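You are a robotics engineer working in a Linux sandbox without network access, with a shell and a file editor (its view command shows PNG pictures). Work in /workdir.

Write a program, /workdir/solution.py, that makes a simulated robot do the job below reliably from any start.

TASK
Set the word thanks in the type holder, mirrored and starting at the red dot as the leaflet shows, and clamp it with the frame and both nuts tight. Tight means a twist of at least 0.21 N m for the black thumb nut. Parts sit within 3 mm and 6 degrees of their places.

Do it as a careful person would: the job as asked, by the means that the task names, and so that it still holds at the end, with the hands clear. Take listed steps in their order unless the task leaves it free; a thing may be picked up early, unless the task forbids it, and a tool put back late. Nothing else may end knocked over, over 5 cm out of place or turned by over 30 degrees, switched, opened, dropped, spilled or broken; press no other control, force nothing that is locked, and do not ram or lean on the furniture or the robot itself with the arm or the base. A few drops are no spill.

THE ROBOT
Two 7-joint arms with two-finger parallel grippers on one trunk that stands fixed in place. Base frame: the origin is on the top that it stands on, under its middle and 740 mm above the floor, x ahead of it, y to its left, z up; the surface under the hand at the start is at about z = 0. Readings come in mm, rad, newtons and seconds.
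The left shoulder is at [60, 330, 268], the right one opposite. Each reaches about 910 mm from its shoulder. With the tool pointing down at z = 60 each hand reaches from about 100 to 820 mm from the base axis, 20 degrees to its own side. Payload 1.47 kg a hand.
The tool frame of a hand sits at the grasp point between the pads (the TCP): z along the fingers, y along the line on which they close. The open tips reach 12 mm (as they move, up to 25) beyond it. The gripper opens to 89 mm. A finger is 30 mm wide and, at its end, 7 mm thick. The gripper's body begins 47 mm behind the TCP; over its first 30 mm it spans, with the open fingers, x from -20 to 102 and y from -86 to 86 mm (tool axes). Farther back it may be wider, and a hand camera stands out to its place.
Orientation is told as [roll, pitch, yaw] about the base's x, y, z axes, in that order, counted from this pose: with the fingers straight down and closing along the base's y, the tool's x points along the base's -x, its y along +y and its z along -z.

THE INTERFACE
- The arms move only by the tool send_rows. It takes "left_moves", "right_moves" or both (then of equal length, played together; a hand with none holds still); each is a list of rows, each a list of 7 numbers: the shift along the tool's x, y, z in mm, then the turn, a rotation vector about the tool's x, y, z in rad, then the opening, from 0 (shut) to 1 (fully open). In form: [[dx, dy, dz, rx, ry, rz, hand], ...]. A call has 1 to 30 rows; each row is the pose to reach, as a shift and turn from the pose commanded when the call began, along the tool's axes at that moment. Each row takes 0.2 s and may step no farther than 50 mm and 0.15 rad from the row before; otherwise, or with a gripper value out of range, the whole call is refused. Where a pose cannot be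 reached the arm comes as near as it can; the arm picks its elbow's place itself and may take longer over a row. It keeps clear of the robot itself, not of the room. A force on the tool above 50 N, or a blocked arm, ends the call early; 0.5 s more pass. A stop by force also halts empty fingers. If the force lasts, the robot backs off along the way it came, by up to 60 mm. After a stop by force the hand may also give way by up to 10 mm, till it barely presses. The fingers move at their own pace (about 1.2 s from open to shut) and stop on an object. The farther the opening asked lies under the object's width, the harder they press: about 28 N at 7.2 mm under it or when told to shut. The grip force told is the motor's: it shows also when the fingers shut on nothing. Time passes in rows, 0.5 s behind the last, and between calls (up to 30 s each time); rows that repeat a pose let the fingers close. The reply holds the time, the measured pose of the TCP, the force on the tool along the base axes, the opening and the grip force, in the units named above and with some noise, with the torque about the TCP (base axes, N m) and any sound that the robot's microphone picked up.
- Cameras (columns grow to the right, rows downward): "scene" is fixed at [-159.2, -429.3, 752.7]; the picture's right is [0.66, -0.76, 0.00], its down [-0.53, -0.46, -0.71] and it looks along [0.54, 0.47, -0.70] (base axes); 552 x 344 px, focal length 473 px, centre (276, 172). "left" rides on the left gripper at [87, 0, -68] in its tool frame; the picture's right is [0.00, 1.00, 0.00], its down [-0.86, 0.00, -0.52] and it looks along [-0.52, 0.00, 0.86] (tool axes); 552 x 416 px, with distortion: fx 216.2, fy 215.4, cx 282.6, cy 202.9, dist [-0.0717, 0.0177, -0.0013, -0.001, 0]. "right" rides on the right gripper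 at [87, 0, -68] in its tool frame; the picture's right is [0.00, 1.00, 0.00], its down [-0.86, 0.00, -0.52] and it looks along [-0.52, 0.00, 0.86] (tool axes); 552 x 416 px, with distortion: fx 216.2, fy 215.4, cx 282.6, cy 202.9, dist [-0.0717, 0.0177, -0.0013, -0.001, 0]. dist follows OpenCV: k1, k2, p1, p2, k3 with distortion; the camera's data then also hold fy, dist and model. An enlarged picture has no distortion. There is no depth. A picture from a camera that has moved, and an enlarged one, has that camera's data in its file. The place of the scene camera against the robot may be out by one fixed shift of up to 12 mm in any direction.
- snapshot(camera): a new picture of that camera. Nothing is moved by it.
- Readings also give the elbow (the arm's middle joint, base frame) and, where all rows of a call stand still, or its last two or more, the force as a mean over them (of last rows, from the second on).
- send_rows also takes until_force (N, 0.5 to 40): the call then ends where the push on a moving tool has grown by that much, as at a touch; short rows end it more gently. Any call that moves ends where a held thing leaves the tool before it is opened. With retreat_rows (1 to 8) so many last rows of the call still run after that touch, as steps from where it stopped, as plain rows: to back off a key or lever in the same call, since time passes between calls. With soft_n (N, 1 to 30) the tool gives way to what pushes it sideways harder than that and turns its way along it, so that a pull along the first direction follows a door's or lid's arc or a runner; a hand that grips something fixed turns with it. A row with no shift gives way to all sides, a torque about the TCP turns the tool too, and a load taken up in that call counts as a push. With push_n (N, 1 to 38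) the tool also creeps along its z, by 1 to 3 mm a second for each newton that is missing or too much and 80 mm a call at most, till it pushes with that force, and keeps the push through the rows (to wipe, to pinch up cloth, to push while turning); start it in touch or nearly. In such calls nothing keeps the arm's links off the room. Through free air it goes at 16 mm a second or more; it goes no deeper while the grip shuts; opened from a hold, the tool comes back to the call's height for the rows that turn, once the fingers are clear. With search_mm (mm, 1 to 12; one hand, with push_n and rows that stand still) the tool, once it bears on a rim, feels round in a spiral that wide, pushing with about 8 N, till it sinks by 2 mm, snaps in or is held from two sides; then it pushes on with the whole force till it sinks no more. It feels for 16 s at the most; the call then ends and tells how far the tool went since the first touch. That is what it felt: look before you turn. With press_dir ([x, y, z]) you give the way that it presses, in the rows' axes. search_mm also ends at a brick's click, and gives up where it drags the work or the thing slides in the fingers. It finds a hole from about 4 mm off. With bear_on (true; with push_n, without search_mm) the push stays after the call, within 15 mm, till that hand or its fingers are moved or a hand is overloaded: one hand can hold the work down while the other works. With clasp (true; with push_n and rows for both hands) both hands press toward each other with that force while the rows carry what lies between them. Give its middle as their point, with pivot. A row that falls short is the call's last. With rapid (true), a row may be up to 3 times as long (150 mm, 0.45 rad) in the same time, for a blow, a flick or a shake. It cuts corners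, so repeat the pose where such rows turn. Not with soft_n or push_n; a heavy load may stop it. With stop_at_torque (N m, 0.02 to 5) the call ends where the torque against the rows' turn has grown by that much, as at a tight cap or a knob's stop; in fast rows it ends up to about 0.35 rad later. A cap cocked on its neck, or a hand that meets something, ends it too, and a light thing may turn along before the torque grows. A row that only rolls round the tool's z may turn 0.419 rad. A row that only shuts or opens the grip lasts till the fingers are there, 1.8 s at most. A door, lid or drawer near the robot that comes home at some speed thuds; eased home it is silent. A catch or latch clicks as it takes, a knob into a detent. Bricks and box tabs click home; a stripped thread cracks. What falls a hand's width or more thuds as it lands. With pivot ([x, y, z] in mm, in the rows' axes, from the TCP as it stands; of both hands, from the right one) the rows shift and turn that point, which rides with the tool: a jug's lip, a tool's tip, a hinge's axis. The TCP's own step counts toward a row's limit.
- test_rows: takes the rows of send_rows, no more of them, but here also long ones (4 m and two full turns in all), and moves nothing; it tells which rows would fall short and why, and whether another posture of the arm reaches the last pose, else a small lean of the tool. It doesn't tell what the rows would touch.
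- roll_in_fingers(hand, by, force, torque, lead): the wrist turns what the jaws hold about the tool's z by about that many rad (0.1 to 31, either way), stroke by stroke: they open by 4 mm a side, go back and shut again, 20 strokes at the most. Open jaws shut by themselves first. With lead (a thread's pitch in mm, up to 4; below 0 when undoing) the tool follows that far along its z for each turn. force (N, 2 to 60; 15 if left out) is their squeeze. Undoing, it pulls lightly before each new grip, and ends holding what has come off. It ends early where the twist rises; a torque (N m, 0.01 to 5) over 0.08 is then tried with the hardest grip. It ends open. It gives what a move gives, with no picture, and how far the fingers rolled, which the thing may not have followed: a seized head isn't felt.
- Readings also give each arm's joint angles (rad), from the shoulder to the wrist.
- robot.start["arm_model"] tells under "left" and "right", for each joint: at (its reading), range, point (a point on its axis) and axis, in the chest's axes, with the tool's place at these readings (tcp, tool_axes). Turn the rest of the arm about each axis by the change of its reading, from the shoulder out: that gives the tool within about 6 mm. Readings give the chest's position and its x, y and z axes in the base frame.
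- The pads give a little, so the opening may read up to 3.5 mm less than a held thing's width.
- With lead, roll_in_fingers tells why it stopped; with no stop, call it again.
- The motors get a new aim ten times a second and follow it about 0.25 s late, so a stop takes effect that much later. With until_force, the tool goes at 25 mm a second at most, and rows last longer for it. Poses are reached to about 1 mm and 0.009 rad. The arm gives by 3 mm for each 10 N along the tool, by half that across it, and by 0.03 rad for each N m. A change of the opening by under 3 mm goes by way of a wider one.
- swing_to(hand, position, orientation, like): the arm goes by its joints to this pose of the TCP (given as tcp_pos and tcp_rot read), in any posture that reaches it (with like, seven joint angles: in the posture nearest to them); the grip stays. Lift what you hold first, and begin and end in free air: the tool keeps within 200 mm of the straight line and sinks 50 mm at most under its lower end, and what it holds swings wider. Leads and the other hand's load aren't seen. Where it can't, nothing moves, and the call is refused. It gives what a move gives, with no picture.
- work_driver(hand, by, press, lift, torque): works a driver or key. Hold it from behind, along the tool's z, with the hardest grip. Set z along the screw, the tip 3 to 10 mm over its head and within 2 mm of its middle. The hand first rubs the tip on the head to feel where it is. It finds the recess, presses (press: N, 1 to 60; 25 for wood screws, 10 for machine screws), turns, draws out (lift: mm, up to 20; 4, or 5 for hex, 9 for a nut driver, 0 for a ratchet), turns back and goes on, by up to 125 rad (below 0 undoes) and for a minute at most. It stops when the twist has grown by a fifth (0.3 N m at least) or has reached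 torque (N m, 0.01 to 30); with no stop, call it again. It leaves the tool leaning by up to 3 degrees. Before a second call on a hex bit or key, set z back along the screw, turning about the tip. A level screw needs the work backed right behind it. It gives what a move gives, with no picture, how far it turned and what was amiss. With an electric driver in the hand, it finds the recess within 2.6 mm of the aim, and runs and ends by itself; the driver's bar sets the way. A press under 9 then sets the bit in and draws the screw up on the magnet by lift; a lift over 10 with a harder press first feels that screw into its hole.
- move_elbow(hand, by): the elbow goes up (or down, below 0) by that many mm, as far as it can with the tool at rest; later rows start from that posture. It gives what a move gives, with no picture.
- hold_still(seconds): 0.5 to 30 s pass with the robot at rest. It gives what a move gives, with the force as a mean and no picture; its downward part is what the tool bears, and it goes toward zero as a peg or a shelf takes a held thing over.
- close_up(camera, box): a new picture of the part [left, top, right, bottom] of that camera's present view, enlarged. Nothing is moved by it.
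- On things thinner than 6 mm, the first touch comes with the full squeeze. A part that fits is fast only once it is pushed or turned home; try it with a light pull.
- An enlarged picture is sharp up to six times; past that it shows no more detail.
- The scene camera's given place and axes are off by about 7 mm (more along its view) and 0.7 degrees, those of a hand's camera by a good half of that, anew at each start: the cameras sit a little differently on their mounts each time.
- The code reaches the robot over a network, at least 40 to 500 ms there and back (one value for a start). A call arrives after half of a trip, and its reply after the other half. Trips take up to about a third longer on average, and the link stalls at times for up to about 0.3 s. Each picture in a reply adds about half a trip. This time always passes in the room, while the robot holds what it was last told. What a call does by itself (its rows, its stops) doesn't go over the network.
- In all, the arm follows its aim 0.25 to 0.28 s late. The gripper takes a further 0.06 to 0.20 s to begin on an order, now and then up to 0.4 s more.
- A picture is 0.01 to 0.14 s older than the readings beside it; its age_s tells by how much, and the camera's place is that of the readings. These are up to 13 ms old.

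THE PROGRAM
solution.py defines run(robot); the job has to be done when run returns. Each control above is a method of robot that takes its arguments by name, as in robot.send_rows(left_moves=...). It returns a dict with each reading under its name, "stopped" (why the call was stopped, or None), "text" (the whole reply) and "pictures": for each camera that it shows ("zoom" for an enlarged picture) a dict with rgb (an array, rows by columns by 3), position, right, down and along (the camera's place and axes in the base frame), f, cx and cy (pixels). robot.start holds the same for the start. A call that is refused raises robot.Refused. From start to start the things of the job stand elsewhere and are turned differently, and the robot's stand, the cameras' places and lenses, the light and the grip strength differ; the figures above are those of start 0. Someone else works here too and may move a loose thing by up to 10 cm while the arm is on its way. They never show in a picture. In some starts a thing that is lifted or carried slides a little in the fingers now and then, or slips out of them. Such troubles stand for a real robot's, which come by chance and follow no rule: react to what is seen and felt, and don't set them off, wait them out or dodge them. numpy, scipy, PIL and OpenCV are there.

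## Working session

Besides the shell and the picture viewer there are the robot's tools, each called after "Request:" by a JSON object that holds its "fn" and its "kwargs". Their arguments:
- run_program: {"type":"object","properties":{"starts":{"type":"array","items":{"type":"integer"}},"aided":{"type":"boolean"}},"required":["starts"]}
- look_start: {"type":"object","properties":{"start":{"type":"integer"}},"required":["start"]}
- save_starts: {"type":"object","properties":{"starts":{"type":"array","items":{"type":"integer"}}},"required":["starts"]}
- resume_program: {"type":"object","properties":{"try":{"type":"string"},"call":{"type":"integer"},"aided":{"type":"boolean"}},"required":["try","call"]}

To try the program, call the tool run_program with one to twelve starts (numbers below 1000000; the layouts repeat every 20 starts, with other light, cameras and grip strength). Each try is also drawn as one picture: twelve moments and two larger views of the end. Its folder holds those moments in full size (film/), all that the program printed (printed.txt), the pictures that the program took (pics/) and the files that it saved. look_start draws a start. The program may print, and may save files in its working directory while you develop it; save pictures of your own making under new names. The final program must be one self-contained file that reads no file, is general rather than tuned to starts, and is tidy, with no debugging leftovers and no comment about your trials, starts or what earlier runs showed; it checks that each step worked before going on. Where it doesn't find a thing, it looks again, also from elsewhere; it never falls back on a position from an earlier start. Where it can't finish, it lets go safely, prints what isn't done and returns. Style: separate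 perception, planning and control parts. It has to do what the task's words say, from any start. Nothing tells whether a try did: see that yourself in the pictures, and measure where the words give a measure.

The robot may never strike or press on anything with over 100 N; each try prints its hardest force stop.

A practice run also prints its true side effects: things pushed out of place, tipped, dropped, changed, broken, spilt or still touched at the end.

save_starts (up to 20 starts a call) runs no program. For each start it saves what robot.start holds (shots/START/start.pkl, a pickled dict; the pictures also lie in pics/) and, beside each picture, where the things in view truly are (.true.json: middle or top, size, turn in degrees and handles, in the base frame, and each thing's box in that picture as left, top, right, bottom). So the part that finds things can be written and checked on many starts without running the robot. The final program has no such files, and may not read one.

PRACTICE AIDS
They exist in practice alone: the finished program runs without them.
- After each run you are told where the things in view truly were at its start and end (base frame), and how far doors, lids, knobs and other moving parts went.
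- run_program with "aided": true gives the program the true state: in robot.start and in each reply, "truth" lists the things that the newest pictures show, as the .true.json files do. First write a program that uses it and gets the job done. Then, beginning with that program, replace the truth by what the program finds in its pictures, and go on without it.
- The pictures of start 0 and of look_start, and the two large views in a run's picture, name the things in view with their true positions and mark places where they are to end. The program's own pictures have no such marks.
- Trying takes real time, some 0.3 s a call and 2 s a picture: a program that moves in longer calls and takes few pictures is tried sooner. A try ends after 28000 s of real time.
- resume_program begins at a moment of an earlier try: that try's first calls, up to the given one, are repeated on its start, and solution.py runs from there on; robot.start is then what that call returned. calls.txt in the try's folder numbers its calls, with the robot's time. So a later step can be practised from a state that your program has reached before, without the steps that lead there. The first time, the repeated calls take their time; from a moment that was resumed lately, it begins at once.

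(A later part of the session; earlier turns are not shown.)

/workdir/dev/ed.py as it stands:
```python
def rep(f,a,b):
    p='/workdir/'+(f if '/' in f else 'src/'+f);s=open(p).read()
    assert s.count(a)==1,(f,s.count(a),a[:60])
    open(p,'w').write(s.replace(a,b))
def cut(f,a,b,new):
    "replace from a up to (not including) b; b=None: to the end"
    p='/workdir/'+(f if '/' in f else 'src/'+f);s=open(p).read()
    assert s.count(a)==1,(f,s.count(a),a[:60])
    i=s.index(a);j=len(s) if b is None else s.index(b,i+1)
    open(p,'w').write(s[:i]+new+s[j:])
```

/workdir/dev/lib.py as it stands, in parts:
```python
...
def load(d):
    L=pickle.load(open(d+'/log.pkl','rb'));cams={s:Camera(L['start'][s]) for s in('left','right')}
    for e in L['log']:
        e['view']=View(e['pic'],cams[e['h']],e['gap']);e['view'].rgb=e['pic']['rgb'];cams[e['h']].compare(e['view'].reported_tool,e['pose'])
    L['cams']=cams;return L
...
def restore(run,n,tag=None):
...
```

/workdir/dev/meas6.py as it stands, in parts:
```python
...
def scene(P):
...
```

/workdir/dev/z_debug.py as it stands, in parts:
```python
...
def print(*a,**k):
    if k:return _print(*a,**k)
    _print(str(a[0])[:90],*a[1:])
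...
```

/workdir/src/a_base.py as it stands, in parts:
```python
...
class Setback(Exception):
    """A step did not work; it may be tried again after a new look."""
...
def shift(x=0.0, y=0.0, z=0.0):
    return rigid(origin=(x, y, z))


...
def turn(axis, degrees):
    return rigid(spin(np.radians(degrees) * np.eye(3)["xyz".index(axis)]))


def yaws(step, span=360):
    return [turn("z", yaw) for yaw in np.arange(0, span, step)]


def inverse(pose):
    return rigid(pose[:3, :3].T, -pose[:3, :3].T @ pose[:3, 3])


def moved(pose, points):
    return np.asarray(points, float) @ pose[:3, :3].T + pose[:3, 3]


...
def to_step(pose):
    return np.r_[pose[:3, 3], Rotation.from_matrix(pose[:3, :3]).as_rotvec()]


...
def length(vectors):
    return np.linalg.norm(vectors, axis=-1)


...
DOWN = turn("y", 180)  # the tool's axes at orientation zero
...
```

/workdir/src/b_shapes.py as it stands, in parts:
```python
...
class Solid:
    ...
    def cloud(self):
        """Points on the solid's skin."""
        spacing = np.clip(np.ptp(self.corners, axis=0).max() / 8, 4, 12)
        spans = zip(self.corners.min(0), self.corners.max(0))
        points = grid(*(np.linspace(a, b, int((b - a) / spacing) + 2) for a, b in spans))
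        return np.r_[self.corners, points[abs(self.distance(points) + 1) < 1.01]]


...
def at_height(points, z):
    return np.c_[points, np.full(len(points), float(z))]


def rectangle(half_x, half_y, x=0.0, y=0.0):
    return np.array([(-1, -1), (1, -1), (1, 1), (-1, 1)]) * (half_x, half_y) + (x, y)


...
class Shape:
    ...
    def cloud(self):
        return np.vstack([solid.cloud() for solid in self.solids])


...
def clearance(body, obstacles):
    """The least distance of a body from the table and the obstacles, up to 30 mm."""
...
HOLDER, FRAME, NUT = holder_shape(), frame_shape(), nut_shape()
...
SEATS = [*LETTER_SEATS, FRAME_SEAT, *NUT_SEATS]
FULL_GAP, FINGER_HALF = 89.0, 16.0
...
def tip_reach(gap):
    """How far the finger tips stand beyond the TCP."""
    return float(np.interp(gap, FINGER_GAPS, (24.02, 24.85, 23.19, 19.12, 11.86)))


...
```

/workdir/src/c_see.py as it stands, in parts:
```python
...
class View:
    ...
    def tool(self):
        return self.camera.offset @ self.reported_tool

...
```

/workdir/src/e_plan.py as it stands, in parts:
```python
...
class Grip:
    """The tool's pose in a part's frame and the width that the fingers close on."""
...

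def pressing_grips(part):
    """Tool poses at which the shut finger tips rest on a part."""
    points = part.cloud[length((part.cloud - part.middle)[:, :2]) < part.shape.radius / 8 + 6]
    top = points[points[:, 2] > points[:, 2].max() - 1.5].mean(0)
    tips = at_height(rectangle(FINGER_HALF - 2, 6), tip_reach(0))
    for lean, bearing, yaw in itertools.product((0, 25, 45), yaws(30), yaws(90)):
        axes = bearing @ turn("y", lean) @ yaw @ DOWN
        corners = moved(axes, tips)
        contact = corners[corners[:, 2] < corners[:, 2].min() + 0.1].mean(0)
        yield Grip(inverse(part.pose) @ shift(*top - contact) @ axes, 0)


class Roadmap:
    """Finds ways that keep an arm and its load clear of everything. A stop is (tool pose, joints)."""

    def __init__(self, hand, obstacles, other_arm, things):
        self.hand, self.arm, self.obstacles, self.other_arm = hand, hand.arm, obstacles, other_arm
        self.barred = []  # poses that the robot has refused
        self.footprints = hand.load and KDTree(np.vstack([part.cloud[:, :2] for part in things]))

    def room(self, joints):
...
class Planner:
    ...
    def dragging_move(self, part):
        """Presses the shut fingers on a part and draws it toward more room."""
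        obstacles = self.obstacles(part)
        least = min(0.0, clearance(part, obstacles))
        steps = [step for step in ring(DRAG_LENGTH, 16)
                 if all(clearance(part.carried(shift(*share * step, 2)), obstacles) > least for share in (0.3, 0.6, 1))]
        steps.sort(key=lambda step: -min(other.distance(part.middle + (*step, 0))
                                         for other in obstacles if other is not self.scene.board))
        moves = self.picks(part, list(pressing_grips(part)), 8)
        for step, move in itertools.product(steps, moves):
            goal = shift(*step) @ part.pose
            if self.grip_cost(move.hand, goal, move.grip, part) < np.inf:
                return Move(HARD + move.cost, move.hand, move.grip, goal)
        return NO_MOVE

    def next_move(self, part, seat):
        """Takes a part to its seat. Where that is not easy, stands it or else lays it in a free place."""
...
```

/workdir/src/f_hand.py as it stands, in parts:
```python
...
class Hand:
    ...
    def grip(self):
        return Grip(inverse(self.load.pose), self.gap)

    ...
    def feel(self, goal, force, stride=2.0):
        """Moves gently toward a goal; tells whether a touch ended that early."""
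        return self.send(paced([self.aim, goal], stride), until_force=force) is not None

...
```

```bash
cd /workdir && cat src/g_job.py
```

```text
# ======================================================================================
# Control: the job
# ======================================================================================

SQUEEZE = 12.0  # how much narrower than a part the fingers are told to close
SNUG_TWIST = 0.12  # N m; tells that a nut has come down on the frame
TIGHT_TWISTS = (0.35, 0.3, 0.26, 0.24)  # N m; the lower ones are for fingers that slip before the first
CARRY_STRIDE = 14.0
MOST_SETBACKS = 8
LOOKOUTS = [(300, 170, 180, 10), (290, 160, 90, 0), (270, 170, 10, 10), (290, 200, 250, 10)]  # x, y, yaw, pitch


def height_over(tool, hand):
    return (hand.pose - tool)[2, 3]


class Job:
    """Looks, moves and checks, step by step."""

    def __init__(self, robot):
        self.robot = robot
        self.hands = [Hand(robot, side) for side in ("left", "right")]
        self.scene = Scene([hand.arm.shoulder for hand in self.hands])
        self.planner = Planner(self.scene, self.hands)
        self.lookouts = itertools.cycle(LOOKOUTS)
        self.tight = []  # the seats whose nuts are tight

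    # ---- getting about ----

    def travel(self, hand, goal):
        """Swings an empty, upright hand to a goal. Any other one keeps to a trail, by rows."""
        hand.right_elbow()
        roadmap = self.planner.roadmap(hand)
        if hand.load or max(tilt(pose @ DOWN) for pose in (hand.aim, goal)) > 20:
            stride = CARRY_STRIDE if hand.load else 30
            return hand.follow(roadmap.trail(goal, stride), 1.3 * stride)
        while True:
            (start, _), *stops = roadmap.route(goal)
            hand.move(start, stride=20)
            try:
                for pose, joints in stops:
                    hand.swing(pose, joints)
            except self.robot.Refused:
                roadmap.barred.append(pose)
            else:
                return hand.move(goal, stride=15)

    def park(self, hand):
        place = self.planner.parking(hand)
        if not near(hand.aim, place, 10, 10):
            self.travel(hand, place)

    def innermost_first(self):
        return sorted(self.hands, key=lambda hand: hand.sign * hand.aim[1, 3])

    def make_room_for(self, hand):
        self.park(self.planner.other(hand))

    # ---- looking ----

    def prepare(self):
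        """Brings the hands over the table and finds each camera's place on its hand."""
        for hand in self.innermost_first():
            hand.set_gap(TYPE_DEPTH)
            for joints in first_postures(hand):
                hand.swing(hand.arm.forward(joints)[0], joints)
        for hand in self.hands:
            self.travel(hand, shift(*hand.aim[:3, 3]) @ turn("z", hand.sign * 90) @ DOWN)
            views = []
            for gap in (TYPE_DEPTH, FULL_GAP):
                hand.set_gap(gap)
                views.append(hand.look(moved(hand.pose, finger_outline(gap).edges[:, :3]), 10))
            calibrate(views)

    def survey(self):
        """Looks over the whole table with both hands and notes where everything is."""
        scene = self.scene
        x, y, yaw, pitch = next(self.lookouts)
        for hand in self.innermost_first():
            self.travel(hand, shift(x, hand.sign * y, 300) @ turn("z", hand.sign * yaw) @ turn("y", pitch) @ DOWN)
            hand.set_gap(FULL_GAP)
        views = [hand.overview() for hand in self.hands]
        if not scene.board:
            quality, board = find_board(views)
            if quality < LIKELY:
                raise Setback("the board was not found")
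            scene.board = board
        scene.loose = []
        self.find_holder(views)
        self.check_next_seat()
        if FRAME_SEAT not in scene.seated:
            self.find_frame(views)
        for thorough, own_side in itertools.product((False, True), (True, False)):
            for hand, view in zip(self.hands, views):
                self.find_small_things(hand, view, own_side, thorough)

    def find_holder(self, overviews):
        """Finds the holder. Its ends are told apart by the red dot or, once known, by its last pose."""
        scene, known = self.scene, self.scene.holder
        if known:
            with suppress(Setback):
                return self.measure_holder(*self.hands)
        first_yaw = heading(known.pose) @ turn("z", -90) if known else np.eye(4)
        for rough in spot_bars(overviews, known.shape if known else HOLDER, shift(z=BOARD_TOP) @ first_yaw)[:3]:
            views = [hand.look(rough.corners, 15) for hand in self.hands]
            quality, holder = max((settle_holder([view], rough, scene.board) for view in views), key=itemgetter(0))
            ends = turned_about(holder, (0, 180))
            redness = [max(dot_redness(view, end) for view in views) for end in ends]
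            if quality > LIKELY and (known or abs(redness[0] - redness[1]) > 0.12):
                scene.holder = holder if known else ends[np.argmax(redness)]
                return None
        raise Setback("the holder with its red dot was not found")

    def check_next_seat(self):
        """Notes a part that has reached its seat in spite of a setback."""
        scene = self.scene
        for seat, hand in itertools.product(SEATS[len(scene.seated):][:1], self.hands):
            if part := self.look_in_seat(hand, seat):
                return scene.fill(seat, part if seat.shape is NUT else seat.carried(scene.holder.pose))
        return None

    def nearest_first(self, part):
        return sorted(self.hands, key=lambda hand: length(hand.aim[:3, 3] - part.middle))

    def find_frame(self, overviews):
        level = (spot_bars(overviews, FRAME, shift(z=height))[0] for height in (RAIL_TOP, BOARD_TOP))
        for rough in itertools.chain(level, *(spot_blue_bars(view, self.scene.fixtures) for view in overviews)):
            if any(self.inspect(hand, rough) for hand in self.nearest_first(rough)):
                return

    def find_small_things(self, hand, overview, own_side, thorough):
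        """Takes a close look at each spot on one side of the table that no known thing explains.
        A thorough search, for a part that is still missing, takes in the holder and the frame too."""
        def known():
            small = [part for part in scene.loose if part.shape is not FRAME] + scene.contents()
            return scene.fixtures + (small if thorough else scene.things())

        scene = self.scene
        for place in spot_small_things(overview, known())[:16]:
            wanted = scene.unaccounted() and not (thorough and scene.count([*TYPES.values(), NUT]) >= len(SEATS) - 1)
            if wanted and (hand.sign * place[1] > 0) == own_side and overview.shows(place[None], known(), 4)[0]:
                view = hand.look(place[None], 42)
                rounds = itertools.islice(small_guesses(place, view.eye, scene), 2 + thorough)
                quality, part = recognise(view, rounds, scene)
                if quality > LIKELY and all(other.distance(part.middle) > 2 for other in scene.things()):
                    scene.loose.append(part)

    def inspect(self, hand, part):
        """Looks at the place of a loose part; gives what is there now, or None."""
        scene = self.scene
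        scene.forget(part)
        view = hand.look(part.corners, 18)
        if part.shape is FRAME:
            rounds = frame_guesses(part)
        else:
            own_rank = 0 if tilt(part.pose) < UPRIGHT else 1
            rounds = (groups + [[part]] if rank == own_rank else groups
                      for rank, groups in enumerate(small_guesses(part.middle, view.eye, scene)))
        quality, seen = recognise(view, rounds, scene)
        if quality < LIKELY:
            return None
        twins = [twin for twin in seen.twins() + turned_about(seen, (180,))
                 if score(twin, [view], scene.things()) > score(seen, [view], scene.things()) - 0.1]
        return scene.replace(part, most_like(part.pose, twins))

    def sees(self, hand, part):
        """Whether a loose part is in its place."""
        views, others = [hand.look(part.corners, 10)], self.scene.things(part)
        return score(fit(part, views, others=others), views, others) > 0.8 * LIKELY

    def find(self, shape):
        """A loose part of a shape; else a fallen type, which may turn out to be it."""
        for _ in range(5):
            parts = [part for part in self.scene.loose if part.shape is shape]
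            if shape in TYPES.values() and not parts:
                parts = [part for part in self.scene.loose if part.shape in TYPES.values() and tilt(part.pose) > UPRIGHT]
            if parts:
                return min(parts, key=lambda part: tilt(part.pose))
            self.survey()
        raise Setback(f"the {shape.name} was not found")

    def measure_holder(self, *hands):
        def measure(hand):
            view = hand.look(scene.holder.corners, 8)
            others = scene.loose + ([hand.load.carried(view.tool)] if hand.load else [])
            return settle_holder([view], scene.holder, scene.board, others)

        scene = self.scene
        quality, holder = max(map(measure, hands), key=itemgetter(0))
        if quality < LIKELY:
            raise Setback("the holder is no longer where it was")
        scene.holder = holder

    def measure_load(self, hand):
        """Finds how the held part sits in the fingers now; tells whether that worked."""
        def off_centre(part):
            return abs(moved(inverse(view.tool), part.middle)[1] - hand.load.middle[1])

        view = hand.look(hand.load.carried(hand.pose).corners, 8)
        pads = shift(z=15)
        slips = [pads @ turn("y", roll * 22 / hand.load.shape.radius) @ shift(z=sag) @ inverse(pads)
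                 for roll in range(-32, 33, 8) for sag in (0, 4, 8)]
        between_pads = np.r_[FREE[:3], np.where(abs(hand.load.pose[1, :3]) > 0.9, FREE[3:], 0.003)]
        guesses = [hand.load.carried(view.tool @ slip) for slip in slips]
        fits = [best_of([fit(hand.load.carried(view.tool), [view], spread=between_pads)], [view]),
                best_match([view], guesses, 8, spread=between_pads)]
        quality, part = max(fits, key=lambda pair: pair[0] - off_centre(pair[1]) / 10)
        found = quality > LIKELY and off_centre(part) < 3
        if found:
            hand.load = most_like(hand.load.pose, part.carried(inverse(view.tool)).twins())
        return found

    def look_in_seat(self, hand, seat, rises=None):
        """The part that sits in a seat, or one of the rises above it; or None."""
        holder = self.scene.assembly(but=seat)
        if rises is None:
            rises = np.linspace(0, THREAD_LENGTH, 3) if seat.shape is NUT else (0,)
        places = [seat.carried(holder.pose @ shift(z=rise)) for rise in rises]
        view = hand.look(places[0].corners, 12)
        turns = range(-15, 15, 5) if seat.shape is NUT else (0,)
        found = [best_match([view], turned_about(place, turns), 3, [holder], SAME_LEVEL) for place in places]
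        miss, quality, part = min(((length(part.middle - place.middle), quality, part)
                                   for place, (quality, part) in zip(places, found)), key=itemgetter(0))
        if quality < LIKELY or miss > 2.8:
            return None
        return places[0] if seat.shape is FRAME else part

    def confirm(self, hand, seat, rises=None):
        part = self.look_in_seat(hand, seat, rises)
        if not part:
            raise Setback(f"the {seat.shape.name} does not sit in its place")
        self.scene.fill(seat, part)

    # ---- taking and setting down ----

    def fetch(self, seat):
        """Gets the part for a seat into a hand, held so that it can be seated; gives the hand."""
        failures = self.planner.failures
        for _ in range(14):
            part = self.find(seat.shape)
            move = self.planner.next_move(part, seat)
            self.make_room_for(move.hand)
            failures.append((move.hand, part.pose @ move.grip.tool))
            try:
                part = self.approach(part, move)
            except NoWay:
                continue
            if part and not move.grip.width:
                self.drag(part, move)
                continue
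            if part:
                self.pick(move.hand, part, move.grip)
                if move.goal is not None:
                    self.set_down(move.hand, move.goal)
            failures.pop()
            if move.hand.load:
                return move.hand
        raise Setback(f"the {seat.shape.name} could not be taken")

    def approach(self, part, move):
        """Brings the hand over a part and looks; gives the part if the move still suits it, or None."""
        hand, grip = move.hand, move.grip
        hand.set_gap(grip.width + FINGER_PLAY)
        self.travel(hand, part.pose @ grip.tool @ shift(z=-STAND_OFF))
        seen = self.inspect(hand, part)
        suits = (seen and abs(seen.shape.corners - part.shape.corners).max() < 1 and near(seen.pose, part.pose, 6, 10)
                 and (seen.shape is part.shape or move.goal is not None)
                 and self.planner.grip_cost(hand, seen.pose, grip, seen) < np.inf)
        return seen if suits else None

    def drag(self, part, move):
        """Draws a part out of a tight place with the tips of the shut fingers."""
        hand, tool = move.hand, part.pose @ move.grip.tool
        step = shift(*(move.goal - part.pose)[:2, 3])
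        hand.set_gap(0)
        hand.move(shift(z=8) @ tool, stride=10)
        if not hand.feel(shift(z=-5) @ tool, 3, stride=1):
            raise Setback(f"the fingers missed the {part.shape.name}")
        hand.press(paced([hand.aim, step @ hand.aim], 4), 5, UP)
        hand.move(hand.aim @ shift(z=-STAND_OFF), stride=15)
        self.inspect(hand, self.scene.replace(part, part.carried(step)))

    def reach_in(self, hand, goal, part=None):
        """Brings the open fingers round a part, after a last look whether it is still there."""
        hand.move(goal @ shift(z=-28), stride=15)
        hand.trim(goal @ shift(z=-28), 1.0)
        if part and not self.sees(hand, part):
            raise Setback(f"the {part.shape.name} is no longer where it was")
        if hand.feel(hand.aim @ shift(z=28), 8, stride=4):
            raise Setback("the fingers met something on their way")
        hand.trim(goal, 0.8)

    def pick(self, hand, part, grip):
        self.reach_in(hand, part.pose @ grip.tool, part)
        hand.set_gap(grip.width - SQUEEZE)
        if not -4.5 < hand.gap - grip.width < 2:
            hand.set_gap(hand.gap + FINGER_PLAY)
            raise Setback(f"the fingers missed the {part.shape.name}")
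        self.scene.forget(part)
        hand.load = max(Part(part.shape, inverse(grip.tool)).twins(), key=lambda twin: abs(twin.pose[1, 1]))
        hand.source = hand.load.carried(hand.pose).pose
        hand.move(self.planner.lift(hand), stride=10)

    def release(self, hand):
        """Opens the fingers and backs off; gives the part as it was left."""
        part, hand.load = hand.load.carried(hand.pose), None
        hand.set_gap(hand.gap + FINGER_PLAY + 2)
        hand.move(hand.aim @ shift(z=-STAND_OFF), stride=15)
        return part

    def set_down(self, hand, goal):
        tool = goal @ inverse(hand.load.pose)
        self.travel(hand, shift(z=CARRY_HEIGHT) @ tool)
        self.measure_load(hand)
        if self.planner.grip_cost(hand, goal, hand.grip) < HARD:
            hand.move(shift(z=CARRY_HEIGHT) @ goal @ hand.grip.tool, stride=8)
        self.inspect(hand, self.put_down(hand))

    def put_down(self, hand):
        """Lowers the load until it rests, and lets go; gives the part as it was left."""
        height = hand.load.carried(hand.aim).lowest
        if not hand.feel(shift(z=min(0.0, BOARD_TOP + 4 - height)) @ hand.aim, 6, stride=4):
            hand.feel(shift(z=-BOARD_TOP - 6) @ hand.aim, 4, stride=1)
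        return self.release(hand)

    def let_go(self, hand):
        """Draws a hand back and sets down whatever it still holds."""
        with suppress(Setback):
            if hand.aim[2, 3] < 100:
                hand.move(hand.aim @ shift(z=-45), stride=8)
        if hand.load:
            for goal in [*self.planner.set_downs(hand, hand.load.shape, hand.grip, np.eye(4))[:3], hand.source]:
                with suppress(NoWay):
                    return self.set_down(hand, goal)
            self.put_down(hand)
        return None

    # ---- seating ----

    def raised(self, hand, rise):
        """A hand's commanded pose, shifted along the holder's studs."""
        return shift(*rise * self.scene.holder.pose[:3, 2]) @ hand.aim

    def hover(self, hand, seat, offset):
        """Holds the load at an offset from its seat and measures it and the holder there.
        Gives the tool pose for any offset from the seat, along the holder's axes."""
        def tool_for(x=0.0, y=0.0, z=0.0):
            return self.scene.holder.pose @ shift(x, y, z) @ twin.pose @ inverse(hand.load.pose)

        cost, twin = self.planner.seating(hand, hand.grip, seat.carried(shift(z=2)))
        twin = most_like(twin.pose, seat.twins())
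        if cost == np.inf:
            raise Setback(f"the {seat.shape.name} cannot be seated as it is held")
        self.travel(hand, tool_for(*offset))
        if not self.measure_load(hand):
            raise Setback(f"the {seat.shape.name} does not sit in the fingers as it should")
        self.measure_holder(hand)
        return tool_for

    def seat_letter(self, hand, seat):
        """Lowers the type into the pocket a little off the row, then slides it up to it."""
        packed, over_wall = (POCKET_LENGTH - ROW_LENGTH) / 2, WALL_TOP - PLATE_TOP + 3
        for _ in range(4):
            tool_for = self.hover(hand, seat, (-3.5, 0, LETTER_HEIGHT + 10))
            hand.move(tool_for(-3.5, 0, LETTER_HEIGHT + 4), stride=10)
            if not hand.feel(tool_for(-3.5, 0, over_wall), 6, stride=4):
                hand.feel(tool_for(-0.3, 0, over_wall), 6)
                hand.trim(tool_for(-0.3, 0, over_wall), 0.9)
                hand.feel(self.raised(hand, -over_wall - 1), 8, stride=1.5)
                hand.rest()
                if height_over(tool_for(), hand) < 2.2:
                    hand.feel(tool_for(packed + 0.8), 6, stride=0.7)
                    hand.move(tool_for(packed - 0.2))
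                    return self.release(hand)
            hand.move(self.raised(hand, 15), stride=10)
        raise Setback(f"the {seat.shape.name} does not go into the holder")

    def seat_frame(self, hand, seat):
        """Lowers the frame's window over the letters and its holes over the studs."""
        over_letters = PLATE_TOP + LETTER_HEIGHT - BOSS_TOP + 2
        for _ in range(6):
            tool_for = self.hover(hand, seat, (0, 0, over_letters + 8))
            hand.move(tool_for(z=over_letters), stride=4)
            hand.trim(tool_for(z=over_letters), 0.7, lever=STUD_X)
            hand.feel(self.raised(hand, -over_letters - 1), 7, stride=1.2)
            hand.rest()
            if height_over(tool_for(), hand) < 2.5:
                return self.release(hand)
            hand.move(tool_for(z=over_letters), stride=4)
        raise Setback("the frame does not go over the letters")

    def seat_nut(self, hand, seat):
        """Feels the nut onto its stud and slides it down to the thread."""
        for _ in range(4):
            tool_for = self.hover(hand, seat, (0, 0, NUT_HEIGHT + 18))
            hand.move(tool_for(z=NUT_HEIGHT + 2), stride=5)
            hand.trim(tool_for(z=NUT_HEIGHT + 2), 0.8)
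            hand.feel(self.raised(hand, THREAD_LENGTH - NUT_HEIGHT - 2.5), 6, stride=1)
            if height_over(tool_for(z=THREAD_LENGTH), hand) > 3:
                hand.press([hand.aim] * 10, 8, self.scene.holder.pose[:3, 2], search_mm=3)
            if height_over(tool_for(z=THREAD_LENGTH), hand) < 3:
                return self.release(hand)
            hand.move(self.raised(hand, 12), stride=5)
        raise Setback("the nut does not go onto its stud")

    def fill(self, seat):
        hand = self.fetch(seat)
        {FRAME: self.seat_frame, NUT: self.seat_nut}.get(seat.shape, self.seat_letter)(hand, seat)
        self.confirm(hand, seat)

    def tighten(self, seat):
        """Runs a nut down stroke by stroke with a light grip, then twists it tight with the hardest."""
        scene = self.scene
        nut = Part(NUT, rigid(scene.seated[seat].pose[:3, :3], seat.pose[:3, 3]))
        hand, start, degrees = self.planner.strokes(nut.carried(scene.holder.pose))
        self.make_room_for(hand)
        hand.set_gap(NUT_FLATS + FINGER_PLAY)
        self.travel(hand, start @ shift(z=-STAND_OFF))
        on_holder = inverse(scene.holder.pose) @ start
        self.measure_holder(hand)
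        start = scene.holder.pose @ on_holder
        self.reach_in(hand, start)

        def stroke(gap, degrees, torque, stride):
            hand.move(start)
            hand.set_gap(gap)
            if abs(hand.gap - NUT_FLATS) > 2.5:
                raise Setback("the fingers missed the nut")
            reached = hand.screw(scene.holder.pose[:3, 2], degrees, torque, stride)
            hand.set_gap(NUT_FLATS + FINGER_PLAY - 2)
            return reached

        strokes = range(int(1.5 * THREAD_LENGTH / THREAD_PITCH * 360 / degrees))
        tight = any(any(stroke(NUT_FLATS - 4.5, degrees, SNUG_TWIST, 8) for _ in strokes) and stroke(0, 30, torque, 1.2)
                    for torque in TIGHT_TWISTS)
        hand.move(hand.aim @ shift(z=-STAND_OFF), stride=15)
        if not tight:
            raise Setback("the nut has not come down tight")
        scene.fill(seat, nut.carried(scene.holder.pose))
        self.measure_holder(hand)
        self.confirm(hand, seat, rises=(0,))
        self.tight.append(seat)

    def work(self):
        for hand in self.hands:
            self.let_go(hand)
        if not self.scene.board:
            self.prepare()
        self.survey()
        for seat in SEATS:
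            if seat not in self.scene.seated:
                self.fill(seat)
            if seat in NUT_SEATS and seat not in self.tight:
                self.tighten(seat)

    def withdraw(self):
        """Empties the hands and takes them clear, as far as that can be done."""
        for hand in self.hands:
            with suppress(Setback, self.robot.Refused):
                self.let_go(hand)
            with suppress(Setback, self.robot.Refused):
                if hand.load:
                    self.put_down(hand)
                if self.scene.board:
                    self.park(hand)

    def undone(self):
        return ([f"the {seat.shape.name} is not in its place" for seat in SEATS if seat not in self.scene.seated]
                + ["a nut is not tight" for seat in NUT_SEATS if seat not in self.tight])


def run(robot):
    job = Job(robot)
    setbacks = Counter()  # for each stage of the job
    while job.undone() and setbacks[len(job.undone())] < MOST_SETBACKS:
        try:
            job.work()
        except (Setback, robot.Refused) as setback:
            print(f"Setback: {setback}.")
            setbacks[len(job.undone())] += 1
    job.withdraw()
    print("Not done: " + "; ".join(job.undone()) + "." if job.undone() else "The word is set and clamped.")
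```

```bash
cd /workdir && cat dev/ed.py dev/build.sh dev/z_debug.py dev/z_drop.py && cat dev/sim.py dev/lib.py dev/t_rec.py dev/sum.py; nproc; ls runs | tail -30
```

```text
def rep(f,a,b):
    p='/workdir/'+(f if '/' in f else 'src/'+f);s=open(p).read()
    assert s.count(a)==1,(f,s.count(a),a[:60])
    open(p,'w').write(s.replace(a,b))
def cut(f,a,b,new):
    "replace from a up to (not including) b; b=None: to the end"
    p='/workdir/'+(f if '/' in f else 'src/'+f);s=open(p).read()
    assert s.count(a)==1,(f,s.count(a),a[:60])
    i=s.index(a);j=len(s) if b is None else s.index(b,i+1)
    open(p,'w').write(s[:i]+new+s[j:])
#!/bin/bash
# build.sh [extra dev files]  (no args: final build)
cd /workdir; cat src/*.py "$@" > solution.py; python3 -c "import solution" && wc -l solution.py; rm -rf __pycache__


# ---- development instrumentation ----
import pickle as _pk, traceback as _tb, time as _time, sys as _sys
np.set_printoptions(precision=1,suppress=True,linewidth=200)
_T0=_time.time();_LIMIT=3600;_WH={};_F=[None];_N=[0];_J=[None];_K=[0];_TR=[None]
def _log(*a):
    if _F[0] is None:_F[0]=open('log.txt','w')
    print(*a,file=_F[0],flush=True)
def _st(p): return to_step(p)*[1,1,1,57.3,57.3,57.3]
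class _R:
    def __init__(s,r): s._r=r
    def __getattr__(s,k):
        f=getattr(s._r,k)
        if k in('start','Refused'):return f
        def g(**kw):
            if _time.time()-_T0>_LIMIT:raise KeyboardInterrupt('dev time limit')
            try:r=f(**kw)
            except s._r.Refused as e:_log(_N[0],'SETBACK refused',k,kw.get('hand'),np.array(kw.get('position',0)),str(e)[:150]);raise
            _N[0]+=1
            if r.get('truth'):
                _TR[0]=r['truth']
                for t in r['truth']:
                    c=np.array(t['centre']);old=_WH.setdefault(t['name'],[])
                    if 'left_tcp_pos' not in r or min(length(c-r[h+'_tcp_pos']) for h in('left','right') if True)<55 and max(r['left_grip_force'],r['right_grip_force'])>5:continue
                    if not any(length(c-o)<5 for o in old):
                        if old:_log(_N[0],'TRUTH',t['name'],c,'yaw',t['yaw'],'tilt',t.get('tilt'))
                        old.append(c)
            fr=_sys._getframe(1);h=fr.f_locals.get('self');sd=getattr(h,'side',kw.get('hand'));who=[]
            while fr and len(who)<4:
                if fr.f_code.co_name[0] not in '_<' and fr.f_code.co_name not in('send','swing'):who.append(fr.f_code.co_name)
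                fr=fr.f_back
            if k=='test_rows':
                if 'every row' not in r['text']:_log(_N[0],'TEST',r['text'][:300].replace('\n',' '))
            elif k!='close_up' and sd:
                extra=[l for l in r['text'].split('\n') if not l.startswith(('left_','right_','chest','clock','left joints','right joints'))]
                _log(_N[0],'%.0f'%r['clock'],'<'.join(who[:2]),sd[0],np.array(r[sd+'_tcp_pos']),'F',np.array(r[sd+'_force']),'Tz',r[sd+'_wrist_torque'][2],'gap',r[sd+'_finger_gap'],r[sd+'_grip_force'],np.array(r[sd+'_joint angles'])[[2,3,6]] if k=='swing_to' else '',' | '.join(extra).replace('the force on the tool changed by as much as was asked','touch').split('; the commanded')[0][:400])
            return r
        return g
_vi=View.__init__
def _vinit(s,p,c,g):_vi(s,p,c,g);s.rgb=p['rgb'];s.n=_N[0];s.pic={k:v for k,v in p.items() if k!='rgb'};_V.append(dict(n=s.n,pic=s.pic,gap=g,mount=c.mount,offset=c.offset))
_V=[]
View.__init__=_vinit
def _draw(view,p,text):
    im=np.ascontiguousarray(view.rgb).copy();pl,_,w=facing_edges(p,view.eye)
    for (u,v),ww in zip(view.pixels(moved(p.pose,pl)),w):
        if abs(u)+abs(v)<1e4:cv2.circle(im,(int(u*16),int(v*16)),12,(255,0,0) if ww>.45 else (0,255,255),-1,cv2.LINE_AA,4)
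    cv2.putText(im,text,(4,16),0,0.55,(255,0,0),2);return im
_IM=[]
def _wrap(name):
    f=globals()[name]
    def _g(views,*a,**k):
        _K[0]+=1;t0=_time.process_time()
        try:q,p=f(views,*a,**k)
        finally:_K[0]-=1
        if not _K[0]:
            if name=='recognise' and _sys._getframe(1).f_code.co_name=='inspect':_state('see')
            who=_sys._getframe(1).f_code.co_name;v=views if name=='recognise' else views[0];H=_J[0].scene.holder
            rel=inverse(v.tool)@p.pose@DOWN if who=='measure_load' else inverse(H.pose)@p.pose if H and who not in('inspect','find_small_things') else p.pose
            tr=[t for t in _TR[0] or [] if length(np.array(t['centre'])[:2]-p.middle[:2])<12 and p.shape.name.lower() in t['name']]
            _log(_N[0],'  SEE',who,p.shape.name,'%.2f'%q,_st(rel),'tilt %.1f'%tilt(rel),'cpu %.1f'%(_time.process_time()-t0),*[('err',p.middle-t['centre']) for t in tr])
            _IM.append(dict(n=v.n,who=who,name=p.shape.name,q=q,pose=p.pose,jpg=cv2.imencode('.jpg',_draw(v,p,'%d %s %s %.2f'%(v.n,who,p.shape.name,q))[...,::-1],[1,80])[1],pic=v.pic,gap=v.gap,mount=v.camera.mount,offset=v.camera.offset))
        return q,p
    globals()[name]=_g
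for _n in('best_match','recognise','settle_holder'):_wrap(_n)
_si=Setback.__init__
_ST=[]
def _state(tag,**k):
    j=_J[0];sc=j.scene;P=lambda p:p and (p.shape.name,p.pose)
    _ST.append(dict(n=_N[0],tag=tag,board=P(sc.board),holder=P(sc.holder),seated=[(SEATS.index(s),P(p)) for s,p in sc.seated.items()],loose=[P(p) for p in sc.loose],
        hands=[dict(aim=h.aim,load=P(h.load),opening=h.opening,reading={k:v for k,v in h.reading.items() if k.startswith(h.side)}) for h in j.hands],truth=_TR[0],**k))
def _sinit(s,*a):_si(s,*a);_log(_N[0],'SETBACK',*a);_state(a[0],goal=_sys._getframe(1).f_locals.get('goal'))
Setback.__init__=_sinit
_sc=score
def score(p,v,o=()):
    q=_sc(p,v,o);who=_sys._getframe(1).f_code.co_name
    if who=='sees':
        _log(_N[0],'  SEE',who,p.shape.name,'%.2f'%q,'moved',p.middle-_sys._getframe(1).f_locals['part'].middle);_IM.append(dict(n=v[0].n,who=who,name=p.shape.name,q=q,pose=p.pose,jpg=cv2.imencode('.jpg',_draw(v[0],p,'%d %s %s %.2f'%(v[0].n,who,p.shape.name,q))[...,::-1],[1,80])[1]))
    return q
_nm=Planner.next_move
def _next(s,part,seat):
    _state('plan',part=(part.shape.name,part.pose),seat=SEATS.index(seat));t0=_time.process_time();m=_nm(s,part,seat);_log(_N[0],'PLAN',part.shape.name,part.middle,m.hand.side,'cost %.2f'%m.cost,'w',m.grip.width,'weak %.2f'%m.grip.weakness,'tooltilt %.0f'%tilt(part.pose@m.grip.tool@DOWN),None if m.goal is None else (m.goal[:3,3],round(tilt(m.goal))),'cpu %.1f'%(_time.process_time()-t0));return m
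Planner.next_move=_next
_ji=Job.__init__
def _jinit(s,r):_J[0]=s;_ji(s,r)
Job.__init__=_jinit
_run=run
MOST_SETBACKS=4
_print=print
def print(*a,**k):
    if k:return _print(*a,**k)
    _print(str(a[0])[:90],*a[1:])
def run(robot):
    try:_run(_R(robot))
    except BaseException as e:_log(_tb.format_exc());print('CRASH',repr(e)[:200])
    finally:
        _log('END cpu',_time.process_time());_pk.dump(_IM,open('seen.pkl','wb'));_pk.dump(_V,open('views.pkl','wb'));_pk.dump(dict(states=_ST,start=robot.start),open('states.pkl','wb'))


# ---- injected drops (development) ----
_CALM=[(209,-113),(239,105),(220,-23)];_send=Hand.send;_DR=dict(done=set(),rng=None)
def _dsend(h,poses,**o):
    j=_J[0];rng=_DR['rng']=_DR['rng'] or np.random.default_rng(int(abs(j.robot.start['left_tcp_pos'][0]*1000+j.robot.start['right_force'][0]*77)))
    key=len(j.scene.seated);who=[f.name for f in _tb.extract_stack()]
    if h.load and not o and key not in _DR['done'] and 'hover' in who and min(length(j.scene.holder.middle[:2]-c) for c in _CALM)>9:
        H=j.scene.holder;lim=_DR.setdefault(key,rng.choice([-1,25,45,70,110],p=[.15,.15,.25,.25,.2]))
        seat=SEATS[key].carried(H.pose).middle
        for k,p in enumerate(poses):
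            if length((h.load.carried(p).middle-seat)[:2])<lim:
                _DR['done'].add(key);_send(h,poses[:k+1]);_log(_N[0],'SETBACK inject',h.load.shape.name,moved(inverse(H.pose),h.load.carried(p).middle))
                keep,load=h.opening,h.load;h.load=None;h.opening=h.gap+3.5;_send(h,[h.aim]);h.opening=keep;_send(h,[h.aim]);h.load=load
                return _send(h,[h.aim])
    return _send(h,poses,**o)
Hand.send=_dsend;_LIMIT=4500
"offline planning run: sim.py [-j seed] [-v] layouts..."
from lib import *
import types,time
LAY=pickle.load(open('/workdir/dev/layouts.pkl','rb'));SH={s.name:s for s in[*TYPES.values(),NUT,FRAME,HOLDER]}
VERB='-v' in sys.argv
def setp(h,pose,joints):
    put(h,pose);h.reading[h.side+'_joint angles']=joints
def _move(h,poses,stride=0):
    j=h.joints;goal=poses[-1]
    for p in paced([h.aim,*poses],30):
        j=h.arm.solve(p,j)
        if j is None:raise Setback('rows out of reach')
    setp(h,goal,j);LOG.append(('move',h.side,goal,j,poses,h.load))
def _swing(h,goal,j):setp(h,goal,j);LOG.append(('swing',h.side,goal,j))
def _gap(h,g):h.opening=g;h.reading=dict(h.reading);h.reading[h.side+'_finger_gap']=g
Hand.follow=_move;Hand.move=lambda h,g,stride=0:_move(h,[g]);Hand.raise_elbow=lambda h:0;Hand.swing=_swing;Hand.set_gap=_gap;LOG=[]
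def make(s,seed=None):
    j=offline(s,(0,0));sc=j.scene;L=LAY[s];rng=np.random.default_rng(seed)
    J=lambda a:np.eye(4) if seed is None else shift(*rng.normal(0,a,2))
    sc.board=Part(BOARD,J(2)@L['board'])
    for n,p in L['parts']:
        P=Part(SH[n],J(1)@p)
        if n=='holder':sc.holder=P
        else:
            sc.loose.append(P.carried(shift(z=-min(0,clearance(P,[sc.board])))))
    for h in j.hands:put(h,shift(280,h.sign*170,300)@turn('z',h.sign*90)@DOWN)
    return j
def look(j,k):
    x,y,yaw,pitch=LOOKOUTS[k]
    for hand in sorted(j.hands,key=lambda hand:hand.sign*hand.aim[1,3]):
        j.travel(hand,shift(x,hand.sign*y,300)@turn('z',hand.sign*yaw)@turn('y',pitch)@DOWN);hand.set_gap(FULL_GAP)
def simulate(j,out,resurvey=False):
    sc,pl=j.scene,j.planner
    look(j,0)
    for k,seat in enumerate(SEATS):
        if seat in sc.seated:continue
        for _ in range(9):
            part=j.find(seat.shape);t=time.process_time();m=pl.next_move(part,seat);t=time.process_time()-t;h=m.hand;n=len(LOG)
            if h is None:raise Setback('no hand for '+part.shape.name)
            j.make_room_for(h);h.set_gap(m.grip.width+FINGER_PLAY);tool=part.pose@m.grip.tool
            try:j.travel(h,tool@shift(z=-STAND_OFF))
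            except Setback as e:pl.failures.append((h,tool));out.append('noway' if 'free' in str(e) else 'rows');continue
            if not m.grip.width:
                out.append('drag%s%.1f(t%d %.0fs)'%(h.side[0],m.cost,tilt(tool@DOWN),t));h.move(tool);h.move(m.goal@m.grip.tool@shift(z=-70));sc.forget(part);sc.loose.append(Part(part.shape,m.goal));continue
            h.move(tool);jj=h.joints;h.set_gap(m.grip.width);sc.forget(part);h.load=Part(part.shape,inverse(m.grip.tool));h.move(pl.lift(h))
            tag='%s%s%.1f'%(part.shape.name.split()[-1][0],h.side[0],m.cost)
            if VERB:print(tag,part.middle,'w',m.grip.width,'weak %.2f'%m.grip.weakness,'tilt %.0f'%tilt(tool@DOWN),jj,'cpu %.1f'%t,None if m.goal is None else (m.goal[:3,3],round(tilt(m.goal))))
            if m.goal is None:break
            out.append(tag+'*(w%d t%d>%d %.0fs)'%(m.grip.width,round(tilt(tool@DOWN)),round(tilt(m.goal)),t))
            j.travel(h,shift(z=50)@m.goal@m.grip.tool);h.move(m.goal@m.grip.tool);sc.loose.append(j.release(h))
        else:raise Setback('endless')
        j.measure_load=j.measure_holder=lambda h:True
        tf=j.hover(h,seat,(0,0,45 if k<6 else 33));h.move(tf());h.load=h.load;part=j.release(h);sc.fill(seat,seat.carried(sc.holder.pose))
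        sw=sum(l[0]=='swing' for l in LOG[n:]);out.append(tag+('~%d'%sw if sw>3 else ''))
        if seat.shape is NUT:
            h,start,deg=pl.strokes(seat.carried(sc.holder.pose));j.make_room_for(h);h.set_gap(37);j.travel(h,start@shift(z=-STAND_OFF));out.append('[%s%d]'%(h.side[0],deg))
        if resurvey:look(j,k%len(LOOKOUTS))
    for h in j.hands:j.park(h)
if __name__=='__main__':
    a=[x for x in sys.argv[1:] if x!='-v'];seed=None
    if a[0]=='-j':seed=int(a[1]);a=a[2:]
    for s in map(int,a):
        out=[];t0=time.process_time()
        try:simulate(make(s,seed),out,seed is not None)
        except Setback as e:out.append('FAIL '+str(e))
        print(s,' '.join(out),'%.0fs'%(time.process_time()-t0),flush=True)
import glob,pickle,sys,os
for f in sorted(glob.glob('/workdir/src/*.py')): exec(compile(open(f).read(),f,'exec'))
np.set_printoptions(precision=2,suppress=True,linewidth=170)
def load(d):
    L=pickle.load(open(d+'/log.pkl','rb'));cams={s:Camera(L['start'][s]) for s in('left','right')}
    for e in L['log']:
        e['view']=View(e['pic'],cams[e['h']],e['gap']);e['view'].rgb=e['pic']['rgb'];cams[e['h']].compare(e['view'].reported_tool,e['pose'])
    L['cams']=cams;return L
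def draw(view,parts=(),text='',hand=False,sc=1):
    im=np.ascontiguousarray(view.rgb if hasattr(view,'rgb') else view.colours.astype(np.uint8)).copy()
    if sc!=1:im=cv2.resize(im,None,fx=sc,fy=sc,interpolation=cv2.INTER_CUBIC)
    for k,p in enumerate(parts):
        pl,_,w=facing_edges(p,view.eye)
        for (u,v),ww in zip((view.pixels(moved(p.pose,pl))+.5)*sc-.5,w):
            if abs(u)+abs(v)<1e4:cv2.circle(im,(int(u*16),int(v*16)),14,[(255,0,0),(0,255,0),(0,0,255),(255,0,255)][k%4] if ww>.45 else (0,255,255),-1,cv2.LINE_AA,4)
    if hand:
        for s in hand_shape(round(view.gap)).solids:
            c=moved(view.tool,s.corners)
            if (moved(inverse(view.pose),c)[:,2]>10).all():cv2.polylines(im,[cv2.convexHull(np.int32(view.pixels(c)*sc))],True,(0,255,0))
    cv2.putText(im,text,(4,16),0,0.55,(255,0,0),2);return im
def mont(ims,cols,w=460,out='/workdir/dev/m.png'):
    ims=[cv2.resize(i,(w,int(w*417/552)),interpolation=cv2.INTER_AREA) for i in ims]
    while len(ims)%cols:ims.append(ims[0]*0)
    cv2.imwrite(out,np.vstack([np.hstack(ims[k:k+cols]) for k in range(0,len(ims),cols)])[...,::-1])
DATA=sorted(glob.glob('/workdir/runs/00[89]_*'),key=lambda d:int(d.split('start')[1]))
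def loadcal(d):
    L=load(d);f=d+'/mounts.pkl'
    if not os.path.exists(f):
        for s in('left','right'):calibrate([e['view'] for e in L['log'] if e['tag']=='fingers' and e['h']==s])
        pickle.dump({s:c.mount for s,c in L['cams'].items()},open(f,'wb'))
    for s,m in pickle.load(open(f,'rb')).items():L['cams'][s].mount=m
    return L
def smalls(L):
    for e in L['log']:
        if 'letter' in e['tag'] or 'nut' in e['tag']:
            v=e['view'];t=min([t for t in L['truth'] if t['name']==e['tag']],key=lambda t:length(v.pixels(np.array(t['centre']))-v.size/2))
            if length(v.eye-t['centre'])<330:yield v,t,(NUT if 'nut' in t['name'] else TYPES[t['name'].split()[1].upper()])
def views(d):
    import types
    V=pickle.load(open(d+'/views.pkl','rb'));fs=sorted(glob.glob(d+'/pics/*zoom*.png'),key=lambda f:int(os.path.basename(f).split('_')[0]));o={}
    for v,f in zip(V,fs):
        p=dict(v['pic'],rgb=cv2.imread(f)[...,::-1]);w=View(p,types.SimpleNamespace(mount=v['mount'],offset=v['offset']),v['gap']);w.rgb=p['rgb'];o[v['n']]=w
    return o
def offline(start,board):
    "Job with fake robot, scene from truth-ish board (x,y)"
    import types
    r=types.SimpleNamespace(start=pickle.load(open('/workdir/shots/%d/start.pkl'%start,'rb')));j=Job(r);j.scene.board=Part(BOARD,shift(*board));return j
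def put(hand,pose):
    hand.reading=dict(hand.reading);s=hand.side;hand.aim=pose
    hand.reading[s+'_tcp_pos']=pose[:3,3];hand.reading[s+'_tcp_rot']=Rotation.from_matrix((pose@DOWN)[:3,:3]).as_euler('xyz');hand.reading[s+'_joint angles']=hand.arm.solve(pose)
def restore(run,n,tag=None):
    "Job at a dumped state"
    import types
    D=pickle.load(open('/workdir/runs/'+run+'/states.pkl','rb'));S=[s for s in D['states'] if s['n']==n and (tag is None or tag in s['tag'])][-1]
    SH={s.name:s for s in[*TYPES.values(),NUT,FRAME,HOLDER,BOARD]};P=lambda p:p and Part(SH[p[0]],p[1])
    j=Job(types.SimpleNamespace(start=D['start'],Refused=KeyError));sc=j.scene;sc.board=P(S['board']);sc.holder=P(S['holder']);sc.loose=[P(p) for p in S['loose']]
    for k,p in S['seated']:sc.fill(SEATS[k],P(p).carried(sc.holder.pose))
    for h,d in zip(j.hands,S['hands']):h.aim,h.load,h.opening,h.reading=d['aim'],P(d['load']),d['opening'],d['reading']
    if 'part' in S:S['part']=min(sc.loose,key=lambda p:apart(p.pose,S['part'][1])[0])
    return j,S
from sim import *
def scene_for(run,holder=True):
    s=int(run.split('start')[1])%20;j=make(s);sc=j.scene;sc.loose=[];return j,sc
def rec(sc,v,prior,shapes=None,use_prior=True):
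    if shapes:sc.unaccounted=lambda:shapes
    rounds=frame_guesses(prior) if prior.shape is FRAME else (g+[[prior]]*(use_prior and r==(tilt(prior.pose)>UPRIGHT)) for r,g in enumerate(small_guesses(prior.middle,v.eye,sc)))
    t=time.process_time();q,p=recognise(v,rounds,sc);return q,p,time.process_time()-t
if __name__=='__main__':
    run='/workdir/runs/'+sys.argv[1];V=views(run);S={e['n']:e for e in pickle.load(open(run+'/seen.pkl','rb'))};j,sc=scene_for(run);ims=[]
    for n in map(int,sys.argv[2:]):
        e=S[n];prior=Part(SH[e['name']],e['pose']);q,p,t=rec(sc,V[n],prior,[prior.shape],False)
        print(n,e['name'],'old %.2f'%e['q'],prior.middle,'%.0f'%tilt(prior.pose),'new %.2f'%q,p.middle,'%.0f'%tilt(p.pose),'%.1fs'%t);ims.append(draw(V[n],[p],'%d %.2f'%(n,q)))
    mont(ims,4,400)
import sys,glob,re,collections
# sum.py RUNPREFIX : one line per run + setbacks
for d in sorted(glob.glob('/workdir/runs/'+sys.argv[1]+'*'),key=lambda d:int(d.split('start')[1])):
    L=open(d+'/log.txt').read().split('\n');m=collections.defaultdict(list);g=0;pl=[];tw=[]
    for l in L:
        w=l.split()
        if len(w)>3 and w[1]=='SEE':
            q=float(re.search(r' (\d\.\d\d) ',l).group(1))
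            if w[2] in('inspect','measure_load','measure_holder','sees'):m[w[2].split('_')[-1][:3]+':'+w[3][0]].append((q,w[0]))
        x=re.search(r'gap [\d.]+ ([\d.]+)',l)
        if x:g=max(g,float(x.group(1)))
        if ' PLAN ' in l:pl.append((w[3] if w[2]=='letter' else w[2][0])+('' if ' None ' in l else '*'))
    print(d.split('_')[-1],'grip',g,''.join(pl),' '.join('%s %.2f@%s'%(k,*min(v)) for k,v in m.items() if min(v)[0]<.7))
    for l in L:
        if 'SETBACK' in l or 'sound' in l or 'heard' in l or 'Error' in l:print('   ',re.sub(' +',' ',l)[:200])
2
027_start53
027_start58
027_start60
027_start61
027_start62
027_start64
027_start68
027_start69
027_start71
027_start72
027_start77
028_start0
030_start0
030_start5
030_start68
030_start98
031_start53
031_start98
032_start45
032_start60
032_start61
032_start62
032_start63
032_start64
032_start66
032_start68
032_start69
032_start71
032_start72
032_start77
```

```bash
cd /workdir && cat > /tmp/e1.py <<'EOF'
exec(open('/workdir/dev/ed.py').read())
cut('e_plan.py','def pressing_grips(part):','class Roadmap:','''def dragging_grips(part):
    """Grips of no width: the shut fingers stand in the frame's window, or rest with an edge on a small part."""
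    if part.shape is FRAME:
        for x, lean, yaw in itertools.product((-35, 0, 35), (-20, 0, 20), yaws(180)):
            yield Grip(shift(x) @ turn("y", lean) @ yaw @ shift(z=tip_reach(0) + 2 + abs(lean) / 3) @ DOWN, 0)
        return
    points = part.cloud[length((part.cloud - part.middle)[:, :2]) < part.shape.radius / 8 + 6]
    top = points[points[:, 2] > points[:, 2].max() - 1.5].mean(0)
    tips = at_height(rectangle(FINGER_HALF - 2, 6), tip_reach(0))
    for bearing, yaw in itertools.product(yaws(30), yaws(90)):
        axes = bearing @ turn("y", 45) @ yaw @ DOWN
        corners = moved(axes, tips)
        contact = corners[corners[:, 2] < corners[:, 2].min() + 0.1].mean(0)
        yield Grip(inverse(part.pose) @ shift(*top - contact) @ axes, 0)


''')
rep('e_plan.py','list(pressing_grips(part))','list(dragging_grips(part))')
rep('g_job.py','''        if not hand.feel(shift(z=-5) @ tool, 3, stride=1):
            raise Setback(f"the fingers missed the {part.shape.name}")
''','''        hand.feel(shift(z=-5) @ tool, 3, stride=1)
''')
EOF
python3 /tmp/e1.py && cd dev && cat > /tmp/t1.py <<'EOF'
import sys;sys.path.insert(0,'/workdir/dev')
from lib import *
import time
for run in ('032_start61','032_start69','032_start77','032_start60','032_start62','032_start63','032_start68','032_start71'):
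    D=pickle.load(open('/workdir/runs/'+run+'/states.pkl','rb'))['states']
    print(run,[(s['n'],s['tag'][:40]) for s in D if s['tag'] not in('see',)][-7:])
EOF
python3 /tmp/t1.py
```

```text
032_start61 [(698, 'plan'), (728, 'plan'), (728, 'no hand can reach the frame where it is'), (741, 'plan'), (769, 'plan'), (798, 'plan'), (798, 'no hand can reach the frame where it is')]
032_start69 [(826, 'plan'), (839, 'plan'), (868, 'plan'), (897, 'plan'), (925, 'plan'), (938, 'plan'), (948, 'the fingers missed the frame')]
032_start77 [(706, 'the frame has slipped out of the fingers'), (723, 'plan'), (732, 'the fingers missed the frame'), (752, 'plan'), (770, 'the frame has slipped out of the fingers'), (793, 'plan'), (901, 'the letter S was not found')]
032_start60 [(1569, 'plan'), (1595, 'plan'), (1621, 'plan'), (1643, 'plan'), (1670, 'plan'), (1696, 'plan'), (1720, 'the letter S could not be taken')]
032_start62 [(165, 'the letter H has slipped out of the fing'), (186, 'plan'), (186, 'no hand can reach the seat of the letter'), (245, 'plan'), (245, 'no hand can reach the seat of the letter'), (263, 'plan'), (267, "the left hand's move ended early (out of")]
032_start63 [(447, 'plan'), (463, 'the letter N is no longer where it was'), (497, 'plan'), (523, 'the fingers met something on their way'), (558, 'plan'), (596, 'plan'), (613, 'the letter N has slipped out of the fing')]
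032_start68 [(434, 'plan'), (467, 'plan'), (478, 'the letter K is no longer where it was'), (520, 'plan'), (538, 'the letter K is no longer where it was'), (565, 'plan'), (580, 'the letter K is no longer where it was')]
032_start71 [(304, 'plan'), (329, 'plan'), (350, 'the letter A has slipped out of the fing'), (377, 'plan'), (415, "the right hand's move ended early (out o"), (416, "the right hand's move ended early (out o"), (417, "the right hand's move ended early (out o")]
```

```bash
cd /workdir/dev && cat > /tmp/t1.py <<'EOF'
import sys;sys.path.insert(0,'/workdir/dev')
from lib import *
import time
for run,n in (('032_start61',615),('032_start61',798),('032_start69',826),('032_start69',938),('032_start77',723),('032_start77',793)):
    j,S=restore(run,n,'plan');p=S['part'];H=j.scene.holder
    print(run,n,p.shape.name,'rel holder',to_step(inverse(H.pose)@p.pose)*[1,1,1,57,57,57],'clear',clearance(p,[H]))
    t=time.process_time()
    try:
        m=j.planner.next_move(p,SEATS[S['seat']]);print('  ',m.hand.side,m.cost,m.grip.width,to_step(m.grip.tool@DOWN),None if m.goal is None else (inverse(H.pose)@m.goal)[:3,3],time.process_time()-t)
    except Setback as e:print('  ',e,time.process_time()-t)
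EOF
python3 /tmp/t1.py
```

```text
032_start61 615 frame rel holder [ 10.65 -47.97   6.69  16.99   0.03  -0.58] clear 0.9360704140546012
   right 4.110464263374961 0 [-35.     0.    26.02   0.    -0.     0.  ] [ 50.13 -54.37   6.71] 4.094886589000001
032_start61 798 frame rel holder [ 18.21 -54.99   0.11  -0.01  -0.04  -0.81] clear 1.3197814261847576
   no hand can reach the frame where it is 3.818091989
032_start69 826 frame rel holder [-16.08  58.13  -8.25  -0.81  15.38 177.81] clear 5.321972583557123
   left 4.412480066704138 0 [35.    0.   26.02  0.   -0.    0.  ] [ -9.64  97.03 -14.98] 3.8669194190000002
032_start69 938 frame rel holder [ -16.27   63.15   -8.82    0.51  -15.15 -177.4 ] clear 8.047567716471391
   right 4.372665559708144 0 [-35.     0.    26.02   0.    -0.     3.14] [ -9.66 102.04 -15.46] 3.8836233690000004
032_start77 723 frame rel holder [ 13.8  -43.15  10.79  27.37   0.98   5.05] clear 0.9504817720333243
   right 4.091423864042962 0 [-35.     0.    26.02   0.    -0.     0.  ] [ 14.05 -83.15  10.78] 3.832439298999997
032_start77 793 letter K rel holder [-34.14   2.22  15.37   0.02  -0.03  -0.56] clear -0.015596062649890996
   right 1.0353462576935106 22.0 [-9.25  0.   40.85  0.   -0.    3.14] None 1.7025651989999986
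```

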